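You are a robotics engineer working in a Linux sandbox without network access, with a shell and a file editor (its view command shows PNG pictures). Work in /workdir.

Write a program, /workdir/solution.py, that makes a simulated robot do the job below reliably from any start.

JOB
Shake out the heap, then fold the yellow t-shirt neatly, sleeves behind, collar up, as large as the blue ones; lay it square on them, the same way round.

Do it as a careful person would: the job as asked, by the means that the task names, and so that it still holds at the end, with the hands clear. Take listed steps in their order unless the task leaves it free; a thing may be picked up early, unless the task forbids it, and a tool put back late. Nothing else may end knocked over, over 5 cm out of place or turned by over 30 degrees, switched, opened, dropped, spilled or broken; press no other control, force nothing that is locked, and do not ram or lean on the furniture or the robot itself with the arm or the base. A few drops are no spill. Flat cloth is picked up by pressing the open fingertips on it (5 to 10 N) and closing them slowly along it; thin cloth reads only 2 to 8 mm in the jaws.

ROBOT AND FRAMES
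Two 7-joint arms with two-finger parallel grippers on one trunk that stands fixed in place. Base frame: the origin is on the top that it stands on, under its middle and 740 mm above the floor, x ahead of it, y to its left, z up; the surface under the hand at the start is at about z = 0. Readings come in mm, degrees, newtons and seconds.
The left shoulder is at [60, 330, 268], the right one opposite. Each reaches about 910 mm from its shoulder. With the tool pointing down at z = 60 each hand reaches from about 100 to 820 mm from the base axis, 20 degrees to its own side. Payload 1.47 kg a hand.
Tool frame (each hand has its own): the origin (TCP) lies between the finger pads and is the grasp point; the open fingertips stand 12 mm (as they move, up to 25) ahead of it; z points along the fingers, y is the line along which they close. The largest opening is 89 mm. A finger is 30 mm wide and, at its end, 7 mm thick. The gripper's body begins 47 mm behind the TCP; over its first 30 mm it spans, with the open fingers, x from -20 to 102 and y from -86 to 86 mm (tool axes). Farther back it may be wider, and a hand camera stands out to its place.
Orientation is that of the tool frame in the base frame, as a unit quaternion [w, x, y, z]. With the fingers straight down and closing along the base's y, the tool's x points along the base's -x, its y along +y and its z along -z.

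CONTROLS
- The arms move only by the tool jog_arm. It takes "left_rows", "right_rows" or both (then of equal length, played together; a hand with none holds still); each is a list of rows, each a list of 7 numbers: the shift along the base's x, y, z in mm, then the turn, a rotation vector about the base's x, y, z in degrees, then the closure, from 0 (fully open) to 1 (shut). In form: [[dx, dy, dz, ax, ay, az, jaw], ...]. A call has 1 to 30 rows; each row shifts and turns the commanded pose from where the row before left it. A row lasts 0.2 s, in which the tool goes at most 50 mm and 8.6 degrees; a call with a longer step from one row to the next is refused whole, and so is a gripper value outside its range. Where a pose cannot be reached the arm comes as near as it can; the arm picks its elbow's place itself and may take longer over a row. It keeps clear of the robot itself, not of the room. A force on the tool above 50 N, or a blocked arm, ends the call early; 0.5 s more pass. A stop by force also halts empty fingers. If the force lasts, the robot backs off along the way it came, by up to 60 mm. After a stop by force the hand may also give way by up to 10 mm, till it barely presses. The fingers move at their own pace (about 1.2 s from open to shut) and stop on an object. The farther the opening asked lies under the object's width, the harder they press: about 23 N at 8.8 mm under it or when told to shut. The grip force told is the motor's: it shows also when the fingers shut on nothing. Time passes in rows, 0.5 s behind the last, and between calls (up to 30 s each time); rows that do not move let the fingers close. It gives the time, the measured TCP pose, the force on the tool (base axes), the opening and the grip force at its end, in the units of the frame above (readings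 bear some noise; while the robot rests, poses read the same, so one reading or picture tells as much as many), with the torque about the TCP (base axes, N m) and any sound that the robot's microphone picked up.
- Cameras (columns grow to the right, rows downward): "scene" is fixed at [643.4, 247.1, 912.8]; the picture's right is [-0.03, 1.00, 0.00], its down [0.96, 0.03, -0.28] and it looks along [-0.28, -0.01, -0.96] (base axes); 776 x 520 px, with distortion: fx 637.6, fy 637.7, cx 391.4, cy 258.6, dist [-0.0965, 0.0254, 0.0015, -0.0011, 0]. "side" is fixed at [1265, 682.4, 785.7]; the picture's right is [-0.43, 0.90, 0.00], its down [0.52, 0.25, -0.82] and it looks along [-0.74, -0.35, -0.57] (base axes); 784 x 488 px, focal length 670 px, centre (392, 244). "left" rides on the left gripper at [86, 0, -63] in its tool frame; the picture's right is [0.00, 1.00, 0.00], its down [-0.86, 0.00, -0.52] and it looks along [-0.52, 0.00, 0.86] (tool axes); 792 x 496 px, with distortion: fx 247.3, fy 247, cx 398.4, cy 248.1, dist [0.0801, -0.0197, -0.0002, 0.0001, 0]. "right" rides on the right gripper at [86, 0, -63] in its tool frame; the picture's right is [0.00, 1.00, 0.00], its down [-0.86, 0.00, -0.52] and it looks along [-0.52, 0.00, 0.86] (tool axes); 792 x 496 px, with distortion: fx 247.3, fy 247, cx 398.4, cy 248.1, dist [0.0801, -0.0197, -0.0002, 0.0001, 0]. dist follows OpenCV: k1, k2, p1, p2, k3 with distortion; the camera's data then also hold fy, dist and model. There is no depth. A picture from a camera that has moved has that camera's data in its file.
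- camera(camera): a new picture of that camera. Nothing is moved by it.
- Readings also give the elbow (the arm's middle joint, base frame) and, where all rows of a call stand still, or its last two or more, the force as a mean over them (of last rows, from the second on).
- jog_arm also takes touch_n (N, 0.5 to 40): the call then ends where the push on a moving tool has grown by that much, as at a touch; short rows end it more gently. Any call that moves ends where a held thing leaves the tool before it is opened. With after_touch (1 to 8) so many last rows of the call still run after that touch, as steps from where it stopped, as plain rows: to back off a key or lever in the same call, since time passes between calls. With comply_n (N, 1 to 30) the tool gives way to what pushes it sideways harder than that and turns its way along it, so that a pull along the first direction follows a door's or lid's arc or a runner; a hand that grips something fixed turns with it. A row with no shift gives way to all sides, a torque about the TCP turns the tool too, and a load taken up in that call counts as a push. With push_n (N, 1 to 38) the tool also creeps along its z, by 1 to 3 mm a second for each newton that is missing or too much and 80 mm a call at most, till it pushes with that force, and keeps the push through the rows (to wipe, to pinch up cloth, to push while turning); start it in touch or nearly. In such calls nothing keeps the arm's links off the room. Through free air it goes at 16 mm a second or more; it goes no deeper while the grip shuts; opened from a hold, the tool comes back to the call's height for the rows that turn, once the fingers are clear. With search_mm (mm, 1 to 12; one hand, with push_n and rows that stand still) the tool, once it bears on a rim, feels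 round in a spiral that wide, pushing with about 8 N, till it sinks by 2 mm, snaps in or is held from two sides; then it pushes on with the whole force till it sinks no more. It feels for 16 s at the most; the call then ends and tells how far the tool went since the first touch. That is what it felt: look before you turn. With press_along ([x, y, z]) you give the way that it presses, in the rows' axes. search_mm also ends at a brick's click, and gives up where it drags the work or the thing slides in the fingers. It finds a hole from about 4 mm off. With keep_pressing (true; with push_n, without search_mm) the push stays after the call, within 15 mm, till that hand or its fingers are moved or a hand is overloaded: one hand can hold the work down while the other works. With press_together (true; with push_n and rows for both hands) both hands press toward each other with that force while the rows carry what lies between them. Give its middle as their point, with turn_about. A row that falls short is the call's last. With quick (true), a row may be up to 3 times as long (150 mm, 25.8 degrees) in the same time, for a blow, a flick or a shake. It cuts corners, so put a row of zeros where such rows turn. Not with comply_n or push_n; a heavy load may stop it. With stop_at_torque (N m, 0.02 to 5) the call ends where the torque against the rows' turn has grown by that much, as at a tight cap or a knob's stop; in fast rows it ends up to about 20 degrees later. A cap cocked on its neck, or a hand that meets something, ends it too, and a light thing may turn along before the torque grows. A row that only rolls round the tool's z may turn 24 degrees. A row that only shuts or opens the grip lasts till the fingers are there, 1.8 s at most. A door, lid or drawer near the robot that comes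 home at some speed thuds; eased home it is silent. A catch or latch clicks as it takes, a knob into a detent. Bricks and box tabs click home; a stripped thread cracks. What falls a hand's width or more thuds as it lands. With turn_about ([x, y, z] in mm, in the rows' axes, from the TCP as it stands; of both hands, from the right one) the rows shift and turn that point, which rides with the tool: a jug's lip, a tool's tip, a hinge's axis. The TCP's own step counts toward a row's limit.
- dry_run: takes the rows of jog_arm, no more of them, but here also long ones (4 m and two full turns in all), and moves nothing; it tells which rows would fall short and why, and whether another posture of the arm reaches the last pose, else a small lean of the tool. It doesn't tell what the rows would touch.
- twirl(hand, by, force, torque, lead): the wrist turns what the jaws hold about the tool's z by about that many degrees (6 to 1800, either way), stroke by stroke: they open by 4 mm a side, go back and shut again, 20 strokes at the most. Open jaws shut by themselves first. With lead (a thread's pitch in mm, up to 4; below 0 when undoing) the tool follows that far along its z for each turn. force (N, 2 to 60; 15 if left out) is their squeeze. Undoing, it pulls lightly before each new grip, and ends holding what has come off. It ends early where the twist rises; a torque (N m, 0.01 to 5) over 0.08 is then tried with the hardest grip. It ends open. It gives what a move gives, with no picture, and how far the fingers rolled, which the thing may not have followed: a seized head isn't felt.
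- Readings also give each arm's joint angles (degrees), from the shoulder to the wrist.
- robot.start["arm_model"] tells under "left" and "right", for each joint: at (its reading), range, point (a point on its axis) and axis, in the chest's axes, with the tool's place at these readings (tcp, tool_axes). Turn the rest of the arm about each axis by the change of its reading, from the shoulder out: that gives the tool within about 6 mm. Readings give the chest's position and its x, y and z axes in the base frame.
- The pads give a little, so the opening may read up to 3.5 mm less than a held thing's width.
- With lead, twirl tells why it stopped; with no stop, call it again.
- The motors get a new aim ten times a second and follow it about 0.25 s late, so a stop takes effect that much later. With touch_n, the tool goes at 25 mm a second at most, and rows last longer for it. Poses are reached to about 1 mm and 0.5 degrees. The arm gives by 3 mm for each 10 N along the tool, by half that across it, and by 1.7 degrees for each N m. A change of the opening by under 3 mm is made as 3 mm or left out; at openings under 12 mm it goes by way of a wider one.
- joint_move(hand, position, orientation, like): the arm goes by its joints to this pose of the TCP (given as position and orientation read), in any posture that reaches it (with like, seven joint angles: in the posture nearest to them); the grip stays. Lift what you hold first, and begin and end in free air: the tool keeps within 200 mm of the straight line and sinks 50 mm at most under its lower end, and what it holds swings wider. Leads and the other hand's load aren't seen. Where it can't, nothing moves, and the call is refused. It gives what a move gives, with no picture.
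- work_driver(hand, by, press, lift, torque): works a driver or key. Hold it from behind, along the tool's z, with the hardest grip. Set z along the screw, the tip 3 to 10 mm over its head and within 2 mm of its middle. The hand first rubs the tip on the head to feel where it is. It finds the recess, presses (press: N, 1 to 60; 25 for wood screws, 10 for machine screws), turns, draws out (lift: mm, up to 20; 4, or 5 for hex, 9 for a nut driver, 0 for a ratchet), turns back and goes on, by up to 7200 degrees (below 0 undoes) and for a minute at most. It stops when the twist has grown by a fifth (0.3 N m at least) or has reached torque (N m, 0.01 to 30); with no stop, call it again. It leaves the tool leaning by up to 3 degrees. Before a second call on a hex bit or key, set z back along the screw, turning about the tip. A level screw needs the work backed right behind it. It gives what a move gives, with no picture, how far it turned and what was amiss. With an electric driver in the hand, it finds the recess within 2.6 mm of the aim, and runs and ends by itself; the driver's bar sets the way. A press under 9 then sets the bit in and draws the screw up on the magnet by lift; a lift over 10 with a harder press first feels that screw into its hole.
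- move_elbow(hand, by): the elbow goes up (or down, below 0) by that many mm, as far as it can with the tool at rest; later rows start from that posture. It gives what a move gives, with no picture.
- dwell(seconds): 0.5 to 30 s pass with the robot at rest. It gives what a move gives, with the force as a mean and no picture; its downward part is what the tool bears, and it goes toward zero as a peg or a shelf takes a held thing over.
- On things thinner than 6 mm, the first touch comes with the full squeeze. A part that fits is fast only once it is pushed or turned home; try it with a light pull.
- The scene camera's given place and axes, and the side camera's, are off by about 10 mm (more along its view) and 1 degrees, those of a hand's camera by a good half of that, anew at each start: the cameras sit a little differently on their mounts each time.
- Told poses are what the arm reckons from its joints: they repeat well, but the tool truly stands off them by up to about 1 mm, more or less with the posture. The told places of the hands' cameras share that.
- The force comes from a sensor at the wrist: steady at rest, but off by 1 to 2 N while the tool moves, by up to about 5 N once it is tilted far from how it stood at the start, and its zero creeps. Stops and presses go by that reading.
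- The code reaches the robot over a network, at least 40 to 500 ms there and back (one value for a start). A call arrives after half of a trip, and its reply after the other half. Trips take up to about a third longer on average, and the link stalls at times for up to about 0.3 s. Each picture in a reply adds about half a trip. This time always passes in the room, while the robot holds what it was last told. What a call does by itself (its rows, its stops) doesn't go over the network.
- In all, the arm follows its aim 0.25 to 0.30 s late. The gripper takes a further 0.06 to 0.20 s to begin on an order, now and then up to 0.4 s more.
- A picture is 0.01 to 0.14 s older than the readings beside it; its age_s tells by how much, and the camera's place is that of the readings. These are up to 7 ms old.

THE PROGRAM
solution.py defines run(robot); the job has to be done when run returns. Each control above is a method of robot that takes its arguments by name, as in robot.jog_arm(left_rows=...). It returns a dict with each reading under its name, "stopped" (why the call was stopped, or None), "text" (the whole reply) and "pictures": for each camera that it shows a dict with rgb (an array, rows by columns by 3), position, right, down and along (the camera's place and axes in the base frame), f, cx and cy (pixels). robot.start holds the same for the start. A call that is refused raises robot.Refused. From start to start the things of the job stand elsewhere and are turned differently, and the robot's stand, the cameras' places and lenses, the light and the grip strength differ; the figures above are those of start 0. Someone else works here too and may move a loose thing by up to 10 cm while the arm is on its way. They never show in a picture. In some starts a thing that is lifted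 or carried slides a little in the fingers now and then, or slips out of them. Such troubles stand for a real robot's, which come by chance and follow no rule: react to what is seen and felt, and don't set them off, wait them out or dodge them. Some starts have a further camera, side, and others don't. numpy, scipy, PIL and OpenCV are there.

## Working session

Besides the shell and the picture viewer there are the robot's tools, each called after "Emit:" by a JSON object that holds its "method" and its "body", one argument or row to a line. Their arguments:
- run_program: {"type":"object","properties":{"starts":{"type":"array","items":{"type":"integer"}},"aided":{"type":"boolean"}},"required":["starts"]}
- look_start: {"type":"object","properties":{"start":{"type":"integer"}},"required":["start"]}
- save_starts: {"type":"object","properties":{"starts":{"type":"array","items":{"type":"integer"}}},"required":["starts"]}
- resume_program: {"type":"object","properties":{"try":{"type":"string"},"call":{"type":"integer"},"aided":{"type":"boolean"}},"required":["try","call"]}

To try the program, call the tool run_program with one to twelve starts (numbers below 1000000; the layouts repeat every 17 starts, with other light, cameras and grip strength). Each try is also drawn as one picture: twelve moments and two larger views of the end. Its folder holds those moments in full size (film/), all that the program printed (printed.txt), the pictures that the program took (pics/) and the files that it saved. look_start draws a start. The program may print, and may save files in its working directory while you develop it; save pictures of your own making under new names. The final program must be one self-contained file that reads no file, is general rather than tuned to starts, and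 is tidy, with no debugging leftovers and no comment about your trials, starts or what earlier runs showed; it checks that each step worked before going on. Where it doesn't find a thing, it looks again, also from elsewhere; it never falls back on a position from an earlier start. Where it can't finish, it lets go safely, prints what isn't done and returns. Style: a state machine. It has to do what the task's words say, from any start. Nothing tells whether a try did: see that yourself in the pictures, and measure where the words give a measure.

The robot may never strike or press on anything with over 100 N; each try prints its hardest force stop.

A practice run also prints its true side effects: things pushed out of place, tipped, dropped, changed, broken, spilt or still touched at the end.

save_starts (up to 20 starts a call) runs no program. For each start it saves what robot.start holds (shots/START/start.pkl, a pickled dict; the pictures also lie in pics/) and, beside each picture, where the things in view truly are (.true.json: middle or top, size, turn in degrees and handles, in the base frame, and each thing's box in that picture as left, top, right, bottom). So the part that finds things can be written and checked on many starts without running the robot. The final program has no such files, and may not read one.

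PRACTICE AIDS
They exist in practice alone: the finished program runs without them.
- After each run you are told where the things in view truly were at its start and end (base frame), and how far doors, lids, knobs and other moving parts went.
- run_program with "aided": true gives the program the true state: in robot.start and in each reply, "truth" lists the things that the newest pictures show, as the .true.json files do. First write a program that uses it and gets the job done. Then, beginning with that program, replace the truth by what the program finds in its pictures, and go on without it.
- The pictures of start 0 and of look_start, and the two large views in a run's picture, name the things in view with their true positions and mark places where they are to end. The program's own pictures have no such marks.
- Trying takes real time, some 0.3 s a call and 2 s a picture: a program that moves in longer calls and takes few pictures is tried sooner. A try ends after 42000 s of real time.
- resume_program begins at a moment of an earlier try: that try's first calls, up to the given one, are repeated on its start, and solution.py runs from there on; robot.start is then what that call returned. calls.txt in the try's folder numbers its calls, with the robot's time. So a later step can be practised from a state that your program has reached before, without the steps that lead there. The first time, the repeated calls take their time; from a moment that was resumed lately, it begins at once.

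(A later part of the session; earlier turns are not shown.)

```bash
cd /workdir; for i in 2 14 9; do echo "=== $i"; grep -v '^[0-9]* \(camera\|joint_move\|jog_arm\)' runs/007_start$i/printed.txt | grep -v 'REFUSED\|^seeing\|^shaking\|DRY' | cut -c1-200; done; grep -c REFUSED runs/007*/printed.txt
```

```text
=== 2
clock 01:56:57
room -44.0 625 537
finding the pile of blue shirts
  PILE [-207.3   89.6    0. ] 47.5 [204.3 224.7]
  SEE 1 area 32840 open 0 flat 0 face 0 [] contrast 0.000 None TRUE open 0.18 top 131.0 cross 8
  HOLD one {'r': [352.0, -159.0]} spot [ 640. -122.] 180 top 548 strain [0.0] 2s
  SEE 2 area 57192 open 0 flat 0 face 0 [] contrast 0.000 None TRUE open 0.32 top 54.0 cross -25
  HOLD one {'r': [239.0, -115.0]} spot [ 640. -122.] 180 top 548 strain [0.0] 1s
  SEE 3 area 73616 open 0 flat 0 face 0 [] contrast 0.000 None TRUE open 0.41 top 42.0 cross 6
  HOLD HS {'l': [226.0, -54.0], 'r': [610.0, -127.0]} spot [531.  25.] 228 top 410 strain [2.6, 0.0] 3s
  SEE 4 area 132876 open 0 flat 0 face 0 [64.1 -1.6  0.4 36.3 20.6] contrast 0.000 ([685.0, -85.0], 178) TRUE open 0.73 top 48.0 cross -0
  HOLD AA {'l': [290.0, 71.0], 'r': [284.0, -213.0]} spot [531.  67.] 228 top 438 strain [2.4, 0.2] 4s
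  SEE 5 area 145588 open 0 flat 0 face 0 [20.8  4.   9.1 13.1 13.6] contrast 0.000 ([185.0, -155.0], 36) TRUE open 0.78 top 36.0 cross -85
  HOLD SS {'l': [350.0, 198.0], 'r': [565.0, -112.0]} spot [467.  87.] 240 top 410 strain [4.8, 0.3] 3s
  SEE 6 area 132248 open 0 flat 0 face 0 [63.5  0.5  9.6  1.7 21. ] contrast 0.000 ([341.0, -236.0], 64) TRUE open 0.71 top 38.0 cross -94
  HOLD HH {'l': [216.0, -146.0], 'r': [492.0, -287.0]} spot [575. -17.] 216 top 414 strain [1.8, 0.0] 5s
  the move was stopped: stopped in row 7 (left hand): the held thing left the tool; the commanded pose is now the measured one
  SEE 7 area 118096 open 0 flat 0 face 0 [] contrast 0.000 None TRUE open 0.64 top 55.0 cross -54
  HOLD SS {'l': [262.0, 38.0], 'r': [554.0, -250.0]} spot [531.  25.] 228 top 410 strain [3.1, 0.0] 3s
  SEE 8 area 128424 open 0 flat 0 face 0 [65.1  0.2 10.6  1.6 23.1] contrast 0.000 ([363.0, -271.0], 53) TRUE open 0.69 top 39.0 cross -91
  HOLD HH {'l': [260.0, -159.0], 'r': [501.0, -342.0]} spot [574.  26.] 216 top 475 strain [9.0, 0.0] 4s
  the right hand holds no cloth
  SEE 9 area 127364 open 0 flat 0 face 0 [65.4  0.9 11.3  4.7 23.7] contrast 0.000 ([367.0, -279.0], 53) TRUE open 0.69 top 39.0 cross -86
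  HOLD HH {'l': [275.0, -162.0], 'r': [501.0, -350.0]} spot [575. -17.] 216 top 414 strain [3.3, 0.0] 4s
  CARRY {'l': [[376.0, -73.0], [-502.0, 266.0]]} to misfit 287
  FOLDS {1: 105} FOLD_SIDE [[162.0, 14.0], [210.0, 334.0]] TRUE open 0.8 top 28.0 cross 127
  SEE 11 area 148324 open 1 flat 1 face 1 [14.5  0.5  9.2  8.1 12. ] contrast 0.020 ([580.0, -7.0], 218) TRUE open 0.8 top 28.0 cross 127
folding a side in
checking the folded sides
  SEE 11 area 126484 open 0 flat 0 face 0 [26.3 -0.6 22.9  8.7 24.2] contrast 0.000 ([587.0, -26.0], 211) TRUE open 0.68 top 53.0 cross 90
  HOLD HH {'l': [503.0, 53.0], 'r': [625.0, -136.0]} spot [574.  26.] 216 top 475 strain [7.8, 0.0] 3s
  CARRY {'l': [[379.0, -33.0], [-502.0, 266.0]]} to misfit 289
  FOLDS {1: 105} FOLD_SIDE [[158.0, 38.0], [208.0, 334.0]] TRUE open 0.82 top 46.0 cross 124
  SEE 13 area 153336 open 1 flat 1 face 1 [12.9  1.9  8.8  5.7  9.3] contrast 0.027 ([583.0, 35.0], 219) TRUE open 0.82 top 46.0 cross 124
folding a side in
  the arms do not take the postures asked
checking the folded sides
  the move was stopped: stopped in row 1 (left hand): the arm was blocked (upper arm on something outside); the commanded pose is now the measured one
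checking the folded sides
  FOLDS {1: 105} FOLD_SIDE [[163.0, 30.0], [171.0, 334.0]] TRUE open 0.82 top 46.0 cross 124
    profile 1 [  0 165 167 168 168 167 163 159 157 155 152 151 161 171 176 182 191 156]
folding a side in
checking the folded sides
  FOLDS {1: 105} FOLD_SIDE [[141.0, 406.0]] TRUE open 0.78 top 44.0 cross 95
    profile 1 [108 121 126 130 131 132 133 132 132 131 130 129 130 133 135 138 141 135]
folding a side in
checking the folded sides
  FOLDS {1: 125, -1: 85} FOLD_SIDE [[164.0, 38.0], [241.0, 342.0]] TRUE open 0.77 top 33.0 cross 96
    profile 1 [115 125 131 135 136 138 137 136 136 135 134 135 137 135 136 135 127 128]
folding a side in
checking the folded sides
  FOLDS {1: 124, -1: 85} FOLD_SIDE [[127.0, 30.0]] TRUE open 0.6 top 44.0 cross 67
    profile 1 [102 112 116 122 127 130 130 130 128 127 124 120 123 125 126 127 124 107]
    profile -1 [128 127 125 118 121 121 122 122 122 117 119 119 119 118 119 119 119 122]
folding a side in
checking the folded sides
  FOLDS {1: 124, -1: 85} SHAKE_OUT  TRUE open 0.57 top 41.0 cross 33
    profile 1 [  7 114 119 125 130 132 130 127 127 126 124 120 120 123 125 124 127 116]
    profile -1 [ 65  73  82  95 101 107 111 116 118 119 121 120 120 122 122 122 121 120]
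  LENIENT
folding the shirt in half
  the right hand holds no cloth
checking the folded sides
  SEE 18 area 105504 open 0 flat 0 face 0 [] contrast 0.000 None TRUE open 0.56 top 41.0 cross 32
  HOLD one {'r': [203.0, -96.0]} spot [ 640. -122.] 180 top 548 strain [0.0] 1s
Not done: the yellow shirt does not lie folded on the pile. Stopped while shaking the shirt out: time cap.
=== 14
clock 01:56:59
room 135.0 295 423
finding the pile of blue shirts
  PILE [ 497.5 -322.4    0. ] -152.2 [195.6 214.2]
  SEE 1 area 30804 open 0 flat 0 face 0 [] contrast 0.000 None TRUE open 0.18 top 131.0 cross 8
  HOLD one {'l': [245.0, 102.0]} spot [ 631. -211.] 156 top 548 strain [0.0] 1s
  SEE 2 area 55640 open 0 flat 0 face 0 [] contrast 0.000 None TRUE open 0.32 top 71.0 cross -15
  HOLD one {'l': [342.0, -67.0]} spot [ 631. -211.] 156 top 548 strain [0.0] 1s
  SEE 3 area 67336 open 0 flat 0 face 0 [] contrast 0.000 None TRUE open 0.39 top 58.0 cross 55
  HOLD HS {'l': [241.0, -33.0], 'r': [629.0, -205.0]} spot [ 270. -317.] 48 top 410 strain [0.0, 0.2] 2s
  SEE 4 area 91496 open 0 flat 0 face 0 [] contrast 0.000 None TRUE open 0.52 top 63.0 cross 45
  HOLD AS {'l': [74.0, -164.0], 'r': [389.0, -114.0]} spot [ 185. -274.] 60 top 429 strain [2.4, 2.4] 3s
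  SEE 5 area 127964 open 0 flat 0 face 0 [48.8  1.7 15.6  2.2 23.4] contrast 0.000 ([383.0, 48.0], 245) TRUE open 0.73 top 56.0 cross 96
  HOLD HH {'l': [238.0, 86.0], 'r': [508.0, -46.0]} spot [ 185. -274.] 48 top 475 strain [2.1, 2.7] 5s
  SEE 6 area 54468 open 0 flat 0 face 0 [] contrast 0.000 None TRUE open 0.34 top 45.0 cross 33
  HOLD one {'l': [333.0, -362.0]} spot [ 631. -168.] 168 top 548 strain [0.0] 2s
  SEE 7 area 72464 open 0 flat 0 face 0 [] contrast 0.000 None TRUE open 0.42 top 44.0 cross -6
  HOLD HS {'l': [169.0, -124.0], 'r': [638.0, -171.0]} spot [ 270. -317.] 36 top 410 strain [0.0, 0.2] 2s
  SEE 8 area 109348 open 0 flat 0 face 0 [] contrast 0.000 None TRUE open 0.62 top 55.0 cross 33
  HOLD AA {'l': [260.0, -107.0], 'r': [508.0, -174.0]} spot [ 185. -274.] 48 top 438 strain [1.3, 3.3] 4s
  the right hand holds no cloth
  SEE 9 area 103472 open 0 flat 0 face 0 [] contrast 0.000 None TRUE open 0.6 top 55.0 cross 32
  HOLD SS {'l': [158.0, -143.0], 'r': [565.0, -274.0]} spot [ 249. -296.] 60 top 410 strain [1.1, 0.4] 3s
  SEE 10 area 119752 open 0 flat 0 face 0 [] contrast 0.000 None TRUE open 0.68 top 67.0 cross 66
  HOLD HH {'l': [310.0, 33.0], 'r': [567.0, -114.0]} spot [ 164. -296.] 36 top 475 strain [0.6, 0.5] 3s
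  SEE 11 area 67552 open 0 flat 0 face 0 [] contrast 0.000 None TRUE open 0.4 top 65.0 cross -32
  HOLD SS {'l': [612.0, -109.0], 'r': [273.0, -410.0]} spot [ 249. -296.] 60 top 410 strain [0.4, 2.9] 2s
  SEE 12 area 115384 open 0 flat 0 face 0 [] contrast 0.000 None TRUE open 0.65 top 69.0 cross 27
  HOLD AA {'l': [121.0, -84.0], 'r': [384.0, -29.0]} spot [ 185. -274.] 48 top 438 strain [0.9, 5.8] 2s
  the right hand holds no cloth
  SEE 13 area 112444 open 0 flat 0 face 0 [] contrast 0.000 None TRUE open 0.64 top 69.0 cross 28
  HOLD AA {'l': [119.0, -97.0], 'r': [377.0, -41.0]} spot [ 185. -274.] 48 top 438 strain [2.4, 0.7] 2s
  SEE 14 area 63948 open 0 flat 0 face 0 [] contrast 0.000 None TRUE open 0.38 top 40.0 cross -46
  HOLD one {'l': [296.0, 196.0]} spot [ 631. -168.] 168 top 548 strain [0.1] 1s
Not done: the yellow shirt does not lie folded on the pile. Stopped while shaking the shirt out: time cap.
=== 9
clock 01:56:54
room -46.0 715 555
finding the pile of blue shirts
  PILE [-165.9  111.9    0. ] 59.2 [203.5 222.4]
  SEE 1 area 33896 open 0 flat 0 face 0 [] contrast 0.000 None TRUE open 0.17 top 129.0 cross 8
  HOLD one {'r': [377.0, -341.0]} spot [ 625. -237.] 156 top 548 strain [0.0] 2s
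  SEE 2 area 53372 open 0 flat 0 face 0 [] contrast 0.000 None TRUE open 0.31 top 64.0 cross -21
  HOLD HS {'l': [264.0, -85.0], 'r': [607.0, -251.0]} spot [ 628. -110.] 204 top 410 strain [8.7, 0.0] 3s
  SEE 3 area 98840 open 0 flat 0 face 0 [] contrast 0.000 None TRUE open 0.55 top 37.0 cross -9
  HOLD HH {'l': [583.0, 85.0], 'r': [366.0, -101.0]} spot [629. -25.] 216 top 414 strain [9.1, 0.0] 4s
  SEE 4 area 105592 open 0 flat 0 face 0 [] contrast 0.000 None TRUE open 0.58 top 71.0 cross 3
  HOLD HH {'l': [510.0, 77.0], 'r': [658.0, -156.0]} spot [587.  18.] 216 top 475 strain [8.8, 0.0] 4s
  SEE 5 area 115252 open 0 flat 0 face 0 [] contrast 0.000 None TRUE open 0.64 top 59.0 cross 9
  HOLD HH {'l': [500.0, 129.0], 'r': [664.0, -79.0]} spot [628. -68.] 204 top 475 strain [4.5, 0.0] 4s
  SEE 6 area 115608 open 0 flat 0 face 0 [] contrast 0.000 None TRUE open 0.65 top 60.0 cross 1
  HOLD HH {'l': [589.0, 49.0], 'r': [683.0, -198.0]} spot [628. -68.] 204 top 475 strain [7.7, 0.0] 4s
  SEE 7 area 117484 open 0 flat 0 face 0 [] contrast 0.000 None TRUE open 0.65 top 56.0 cross 6
  HOLD one {'r': [700.0, -190.0]} spot [ 625. -237.] 156 top 548 strain [0.0] 2s
  SEE 8 area 82112 open 0 flat 0 face 0 [] contrast 0.000 None TRUE open 0.47 top 62.0 cross -3
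  HOLD HS {'l': [203.0, -69.0], 'r': [617.0, -237.0]} spot [607. -46.] 216 top 410 strain [6.9, 0.0] 4s
  SEE 9 area 60912 open 0 flat 0 face 0 [] contrast 0.000 None TRUE open 0.35 top 44.0 cross 6
  HOLD HH {'l': [471.0, -171.0], 'r': [745.0, -229.0]} spot [628. -68.] 204 top 475 strain [9.7, 0.0] 2s
  the move was stopped: stopped in row 14 (left hand): the held thing left the tool; the commanded pose is now the measured one
  SEE 10 area 28164 open 0 flat 0 face 0 [] contrast 0.000 None TRUE open 0.14 top 127.0 cross 3
  HOLD one {'r': [226.0, -454.0]} spot [482.  84.] 252 top 548 strain [0.0] 1s
  SEE 11 area 49636 open 0 flat 0 face 0 [] contrast 0.000 None TRUE open 0.28 top 76.0 cross 0
  HOLD one {'r': [454.0, -238.0]} spot [ 625. -237.] 156 top 548 strain [0.0] 1s
  SEE 12 area 69616 open 0 flat 0 face 0 [] contrast 0.000 None TRUE open 0.4 top 47.0 cross 2
  HOLD HS {'l': [202.0, -50.0], 'r': [616.0, -223.0]} spot [ 628. -110.] 204 top 410 strain [9.5, 0.0] 2s
  SEE 13 area 86104 open 0 flat 0 face 0 [] contrast 0.000 None TRUE open 0.49 top 56.0 cross 1
  HOLD HH {'l': [418.0, -268.0], 'r': [697.0, -315.0]} spot [291.  66.] 312 top 414 strain [0.5, 0.0] 2s
  SEE 14 area 114804 open 0 flat 0 face 0 [] contrast 0.000 None TRUE open 0.64 top 51.0 cross 11
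  HOLD HH {'l': [388.0, 166.0], 'r': [184.0, -18.0]} spot [587.  18.] 216 top 475 strain [2.3, 0.2] 2s
Not done: the yellow shirt does not lie folded on the pile. Stopped while shaking the shirt out: time cap.
runs/007_start0/printed.txt:27
runs/007_start1/printed.txt:5
runs/007_start14/printed.txt:8
runs/007_start2/printed.txt:20
runs/007_start3/printed.txt:0
runs/007_start9/printed.txt:0
```

```bash
cd /workdir; du -sh runs/007*; df -h . | tail -1; python dev/sheet.py 6 330 'runs/007_start1/c*.jpg'; cp /tmp/m.jpg /tmp/m1.jpg; python dev/sheet.py 6 330 'runs/007_start2/c*.jpg'; cp /tmp/m.jpg /tmp/m2.jpg
```

```text
47M	runs/007_start0
65M	runs/007_start1
69M	runs/007_start14
72M	runs/007_start2
54M	runs/007_start3
45M	runs/007_start9
/dev/vda        252G  2.1G   80G   3% /
```

View /tmp/m1.jpg

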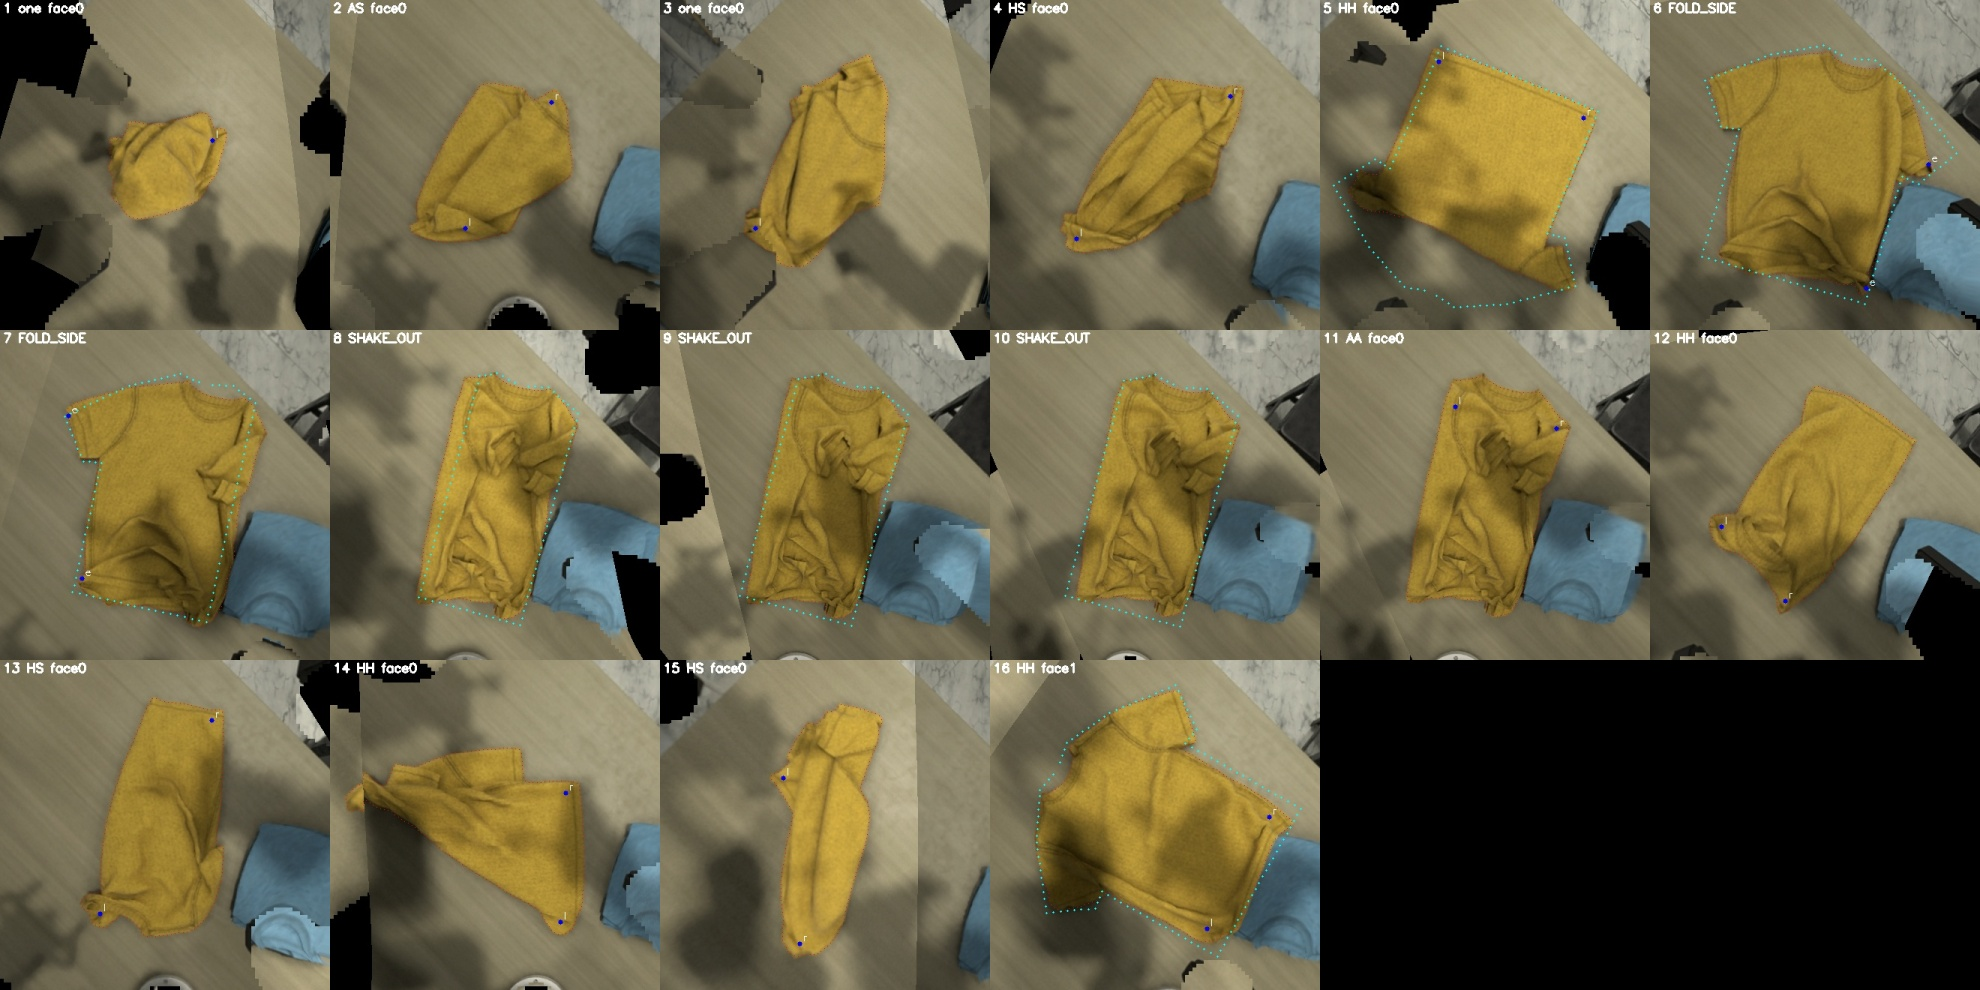

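View /tmp/m2.jpg

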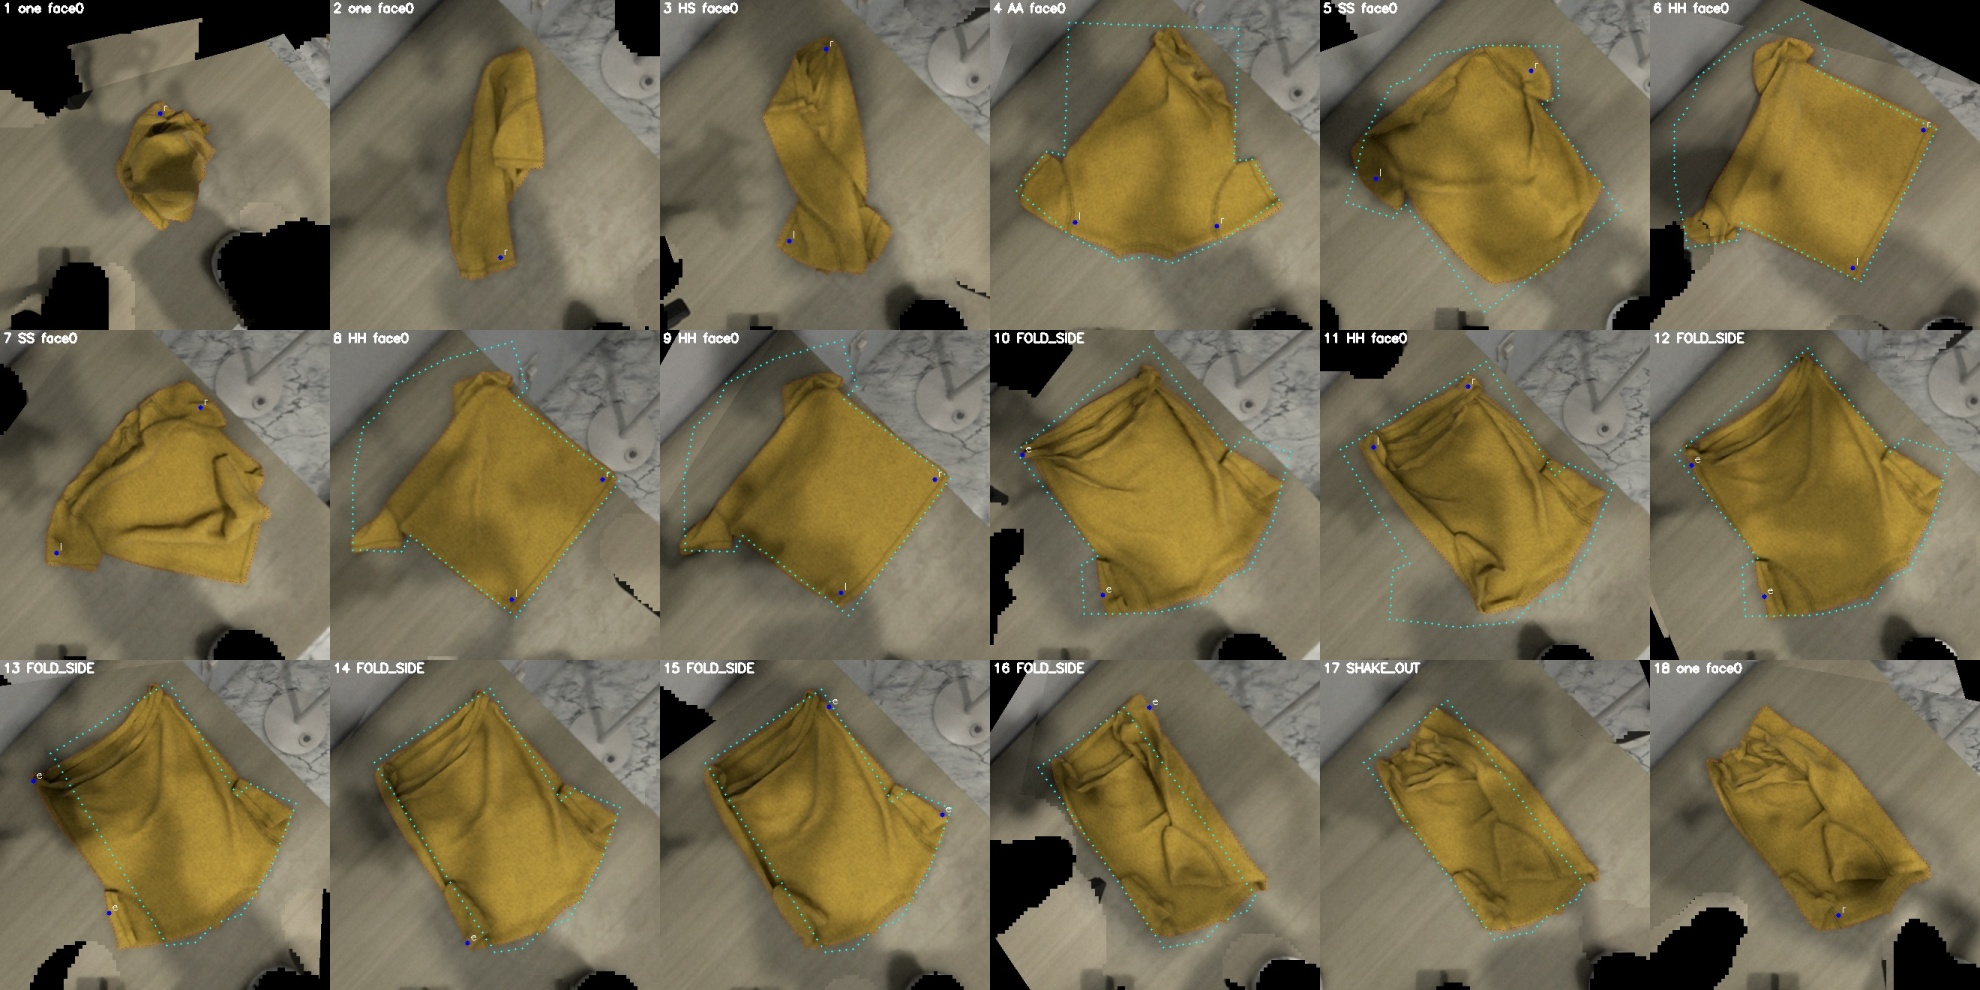

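```bash
cd /workdir; python dev/sheet.py 6 330 'runs/007_start3/c*.jpg'; cp /tmp/m.jpg /tmp/m1.jpg; python dev/sheet.py 7 285 'runs/007_start9/c*.jpg' 'runs/007_start14/c*.jpg' 'runs/007_start0/c*.jpg'; cp /tmp/m.jpg /tmp/m2.jpg
```

```text
(no output)
```

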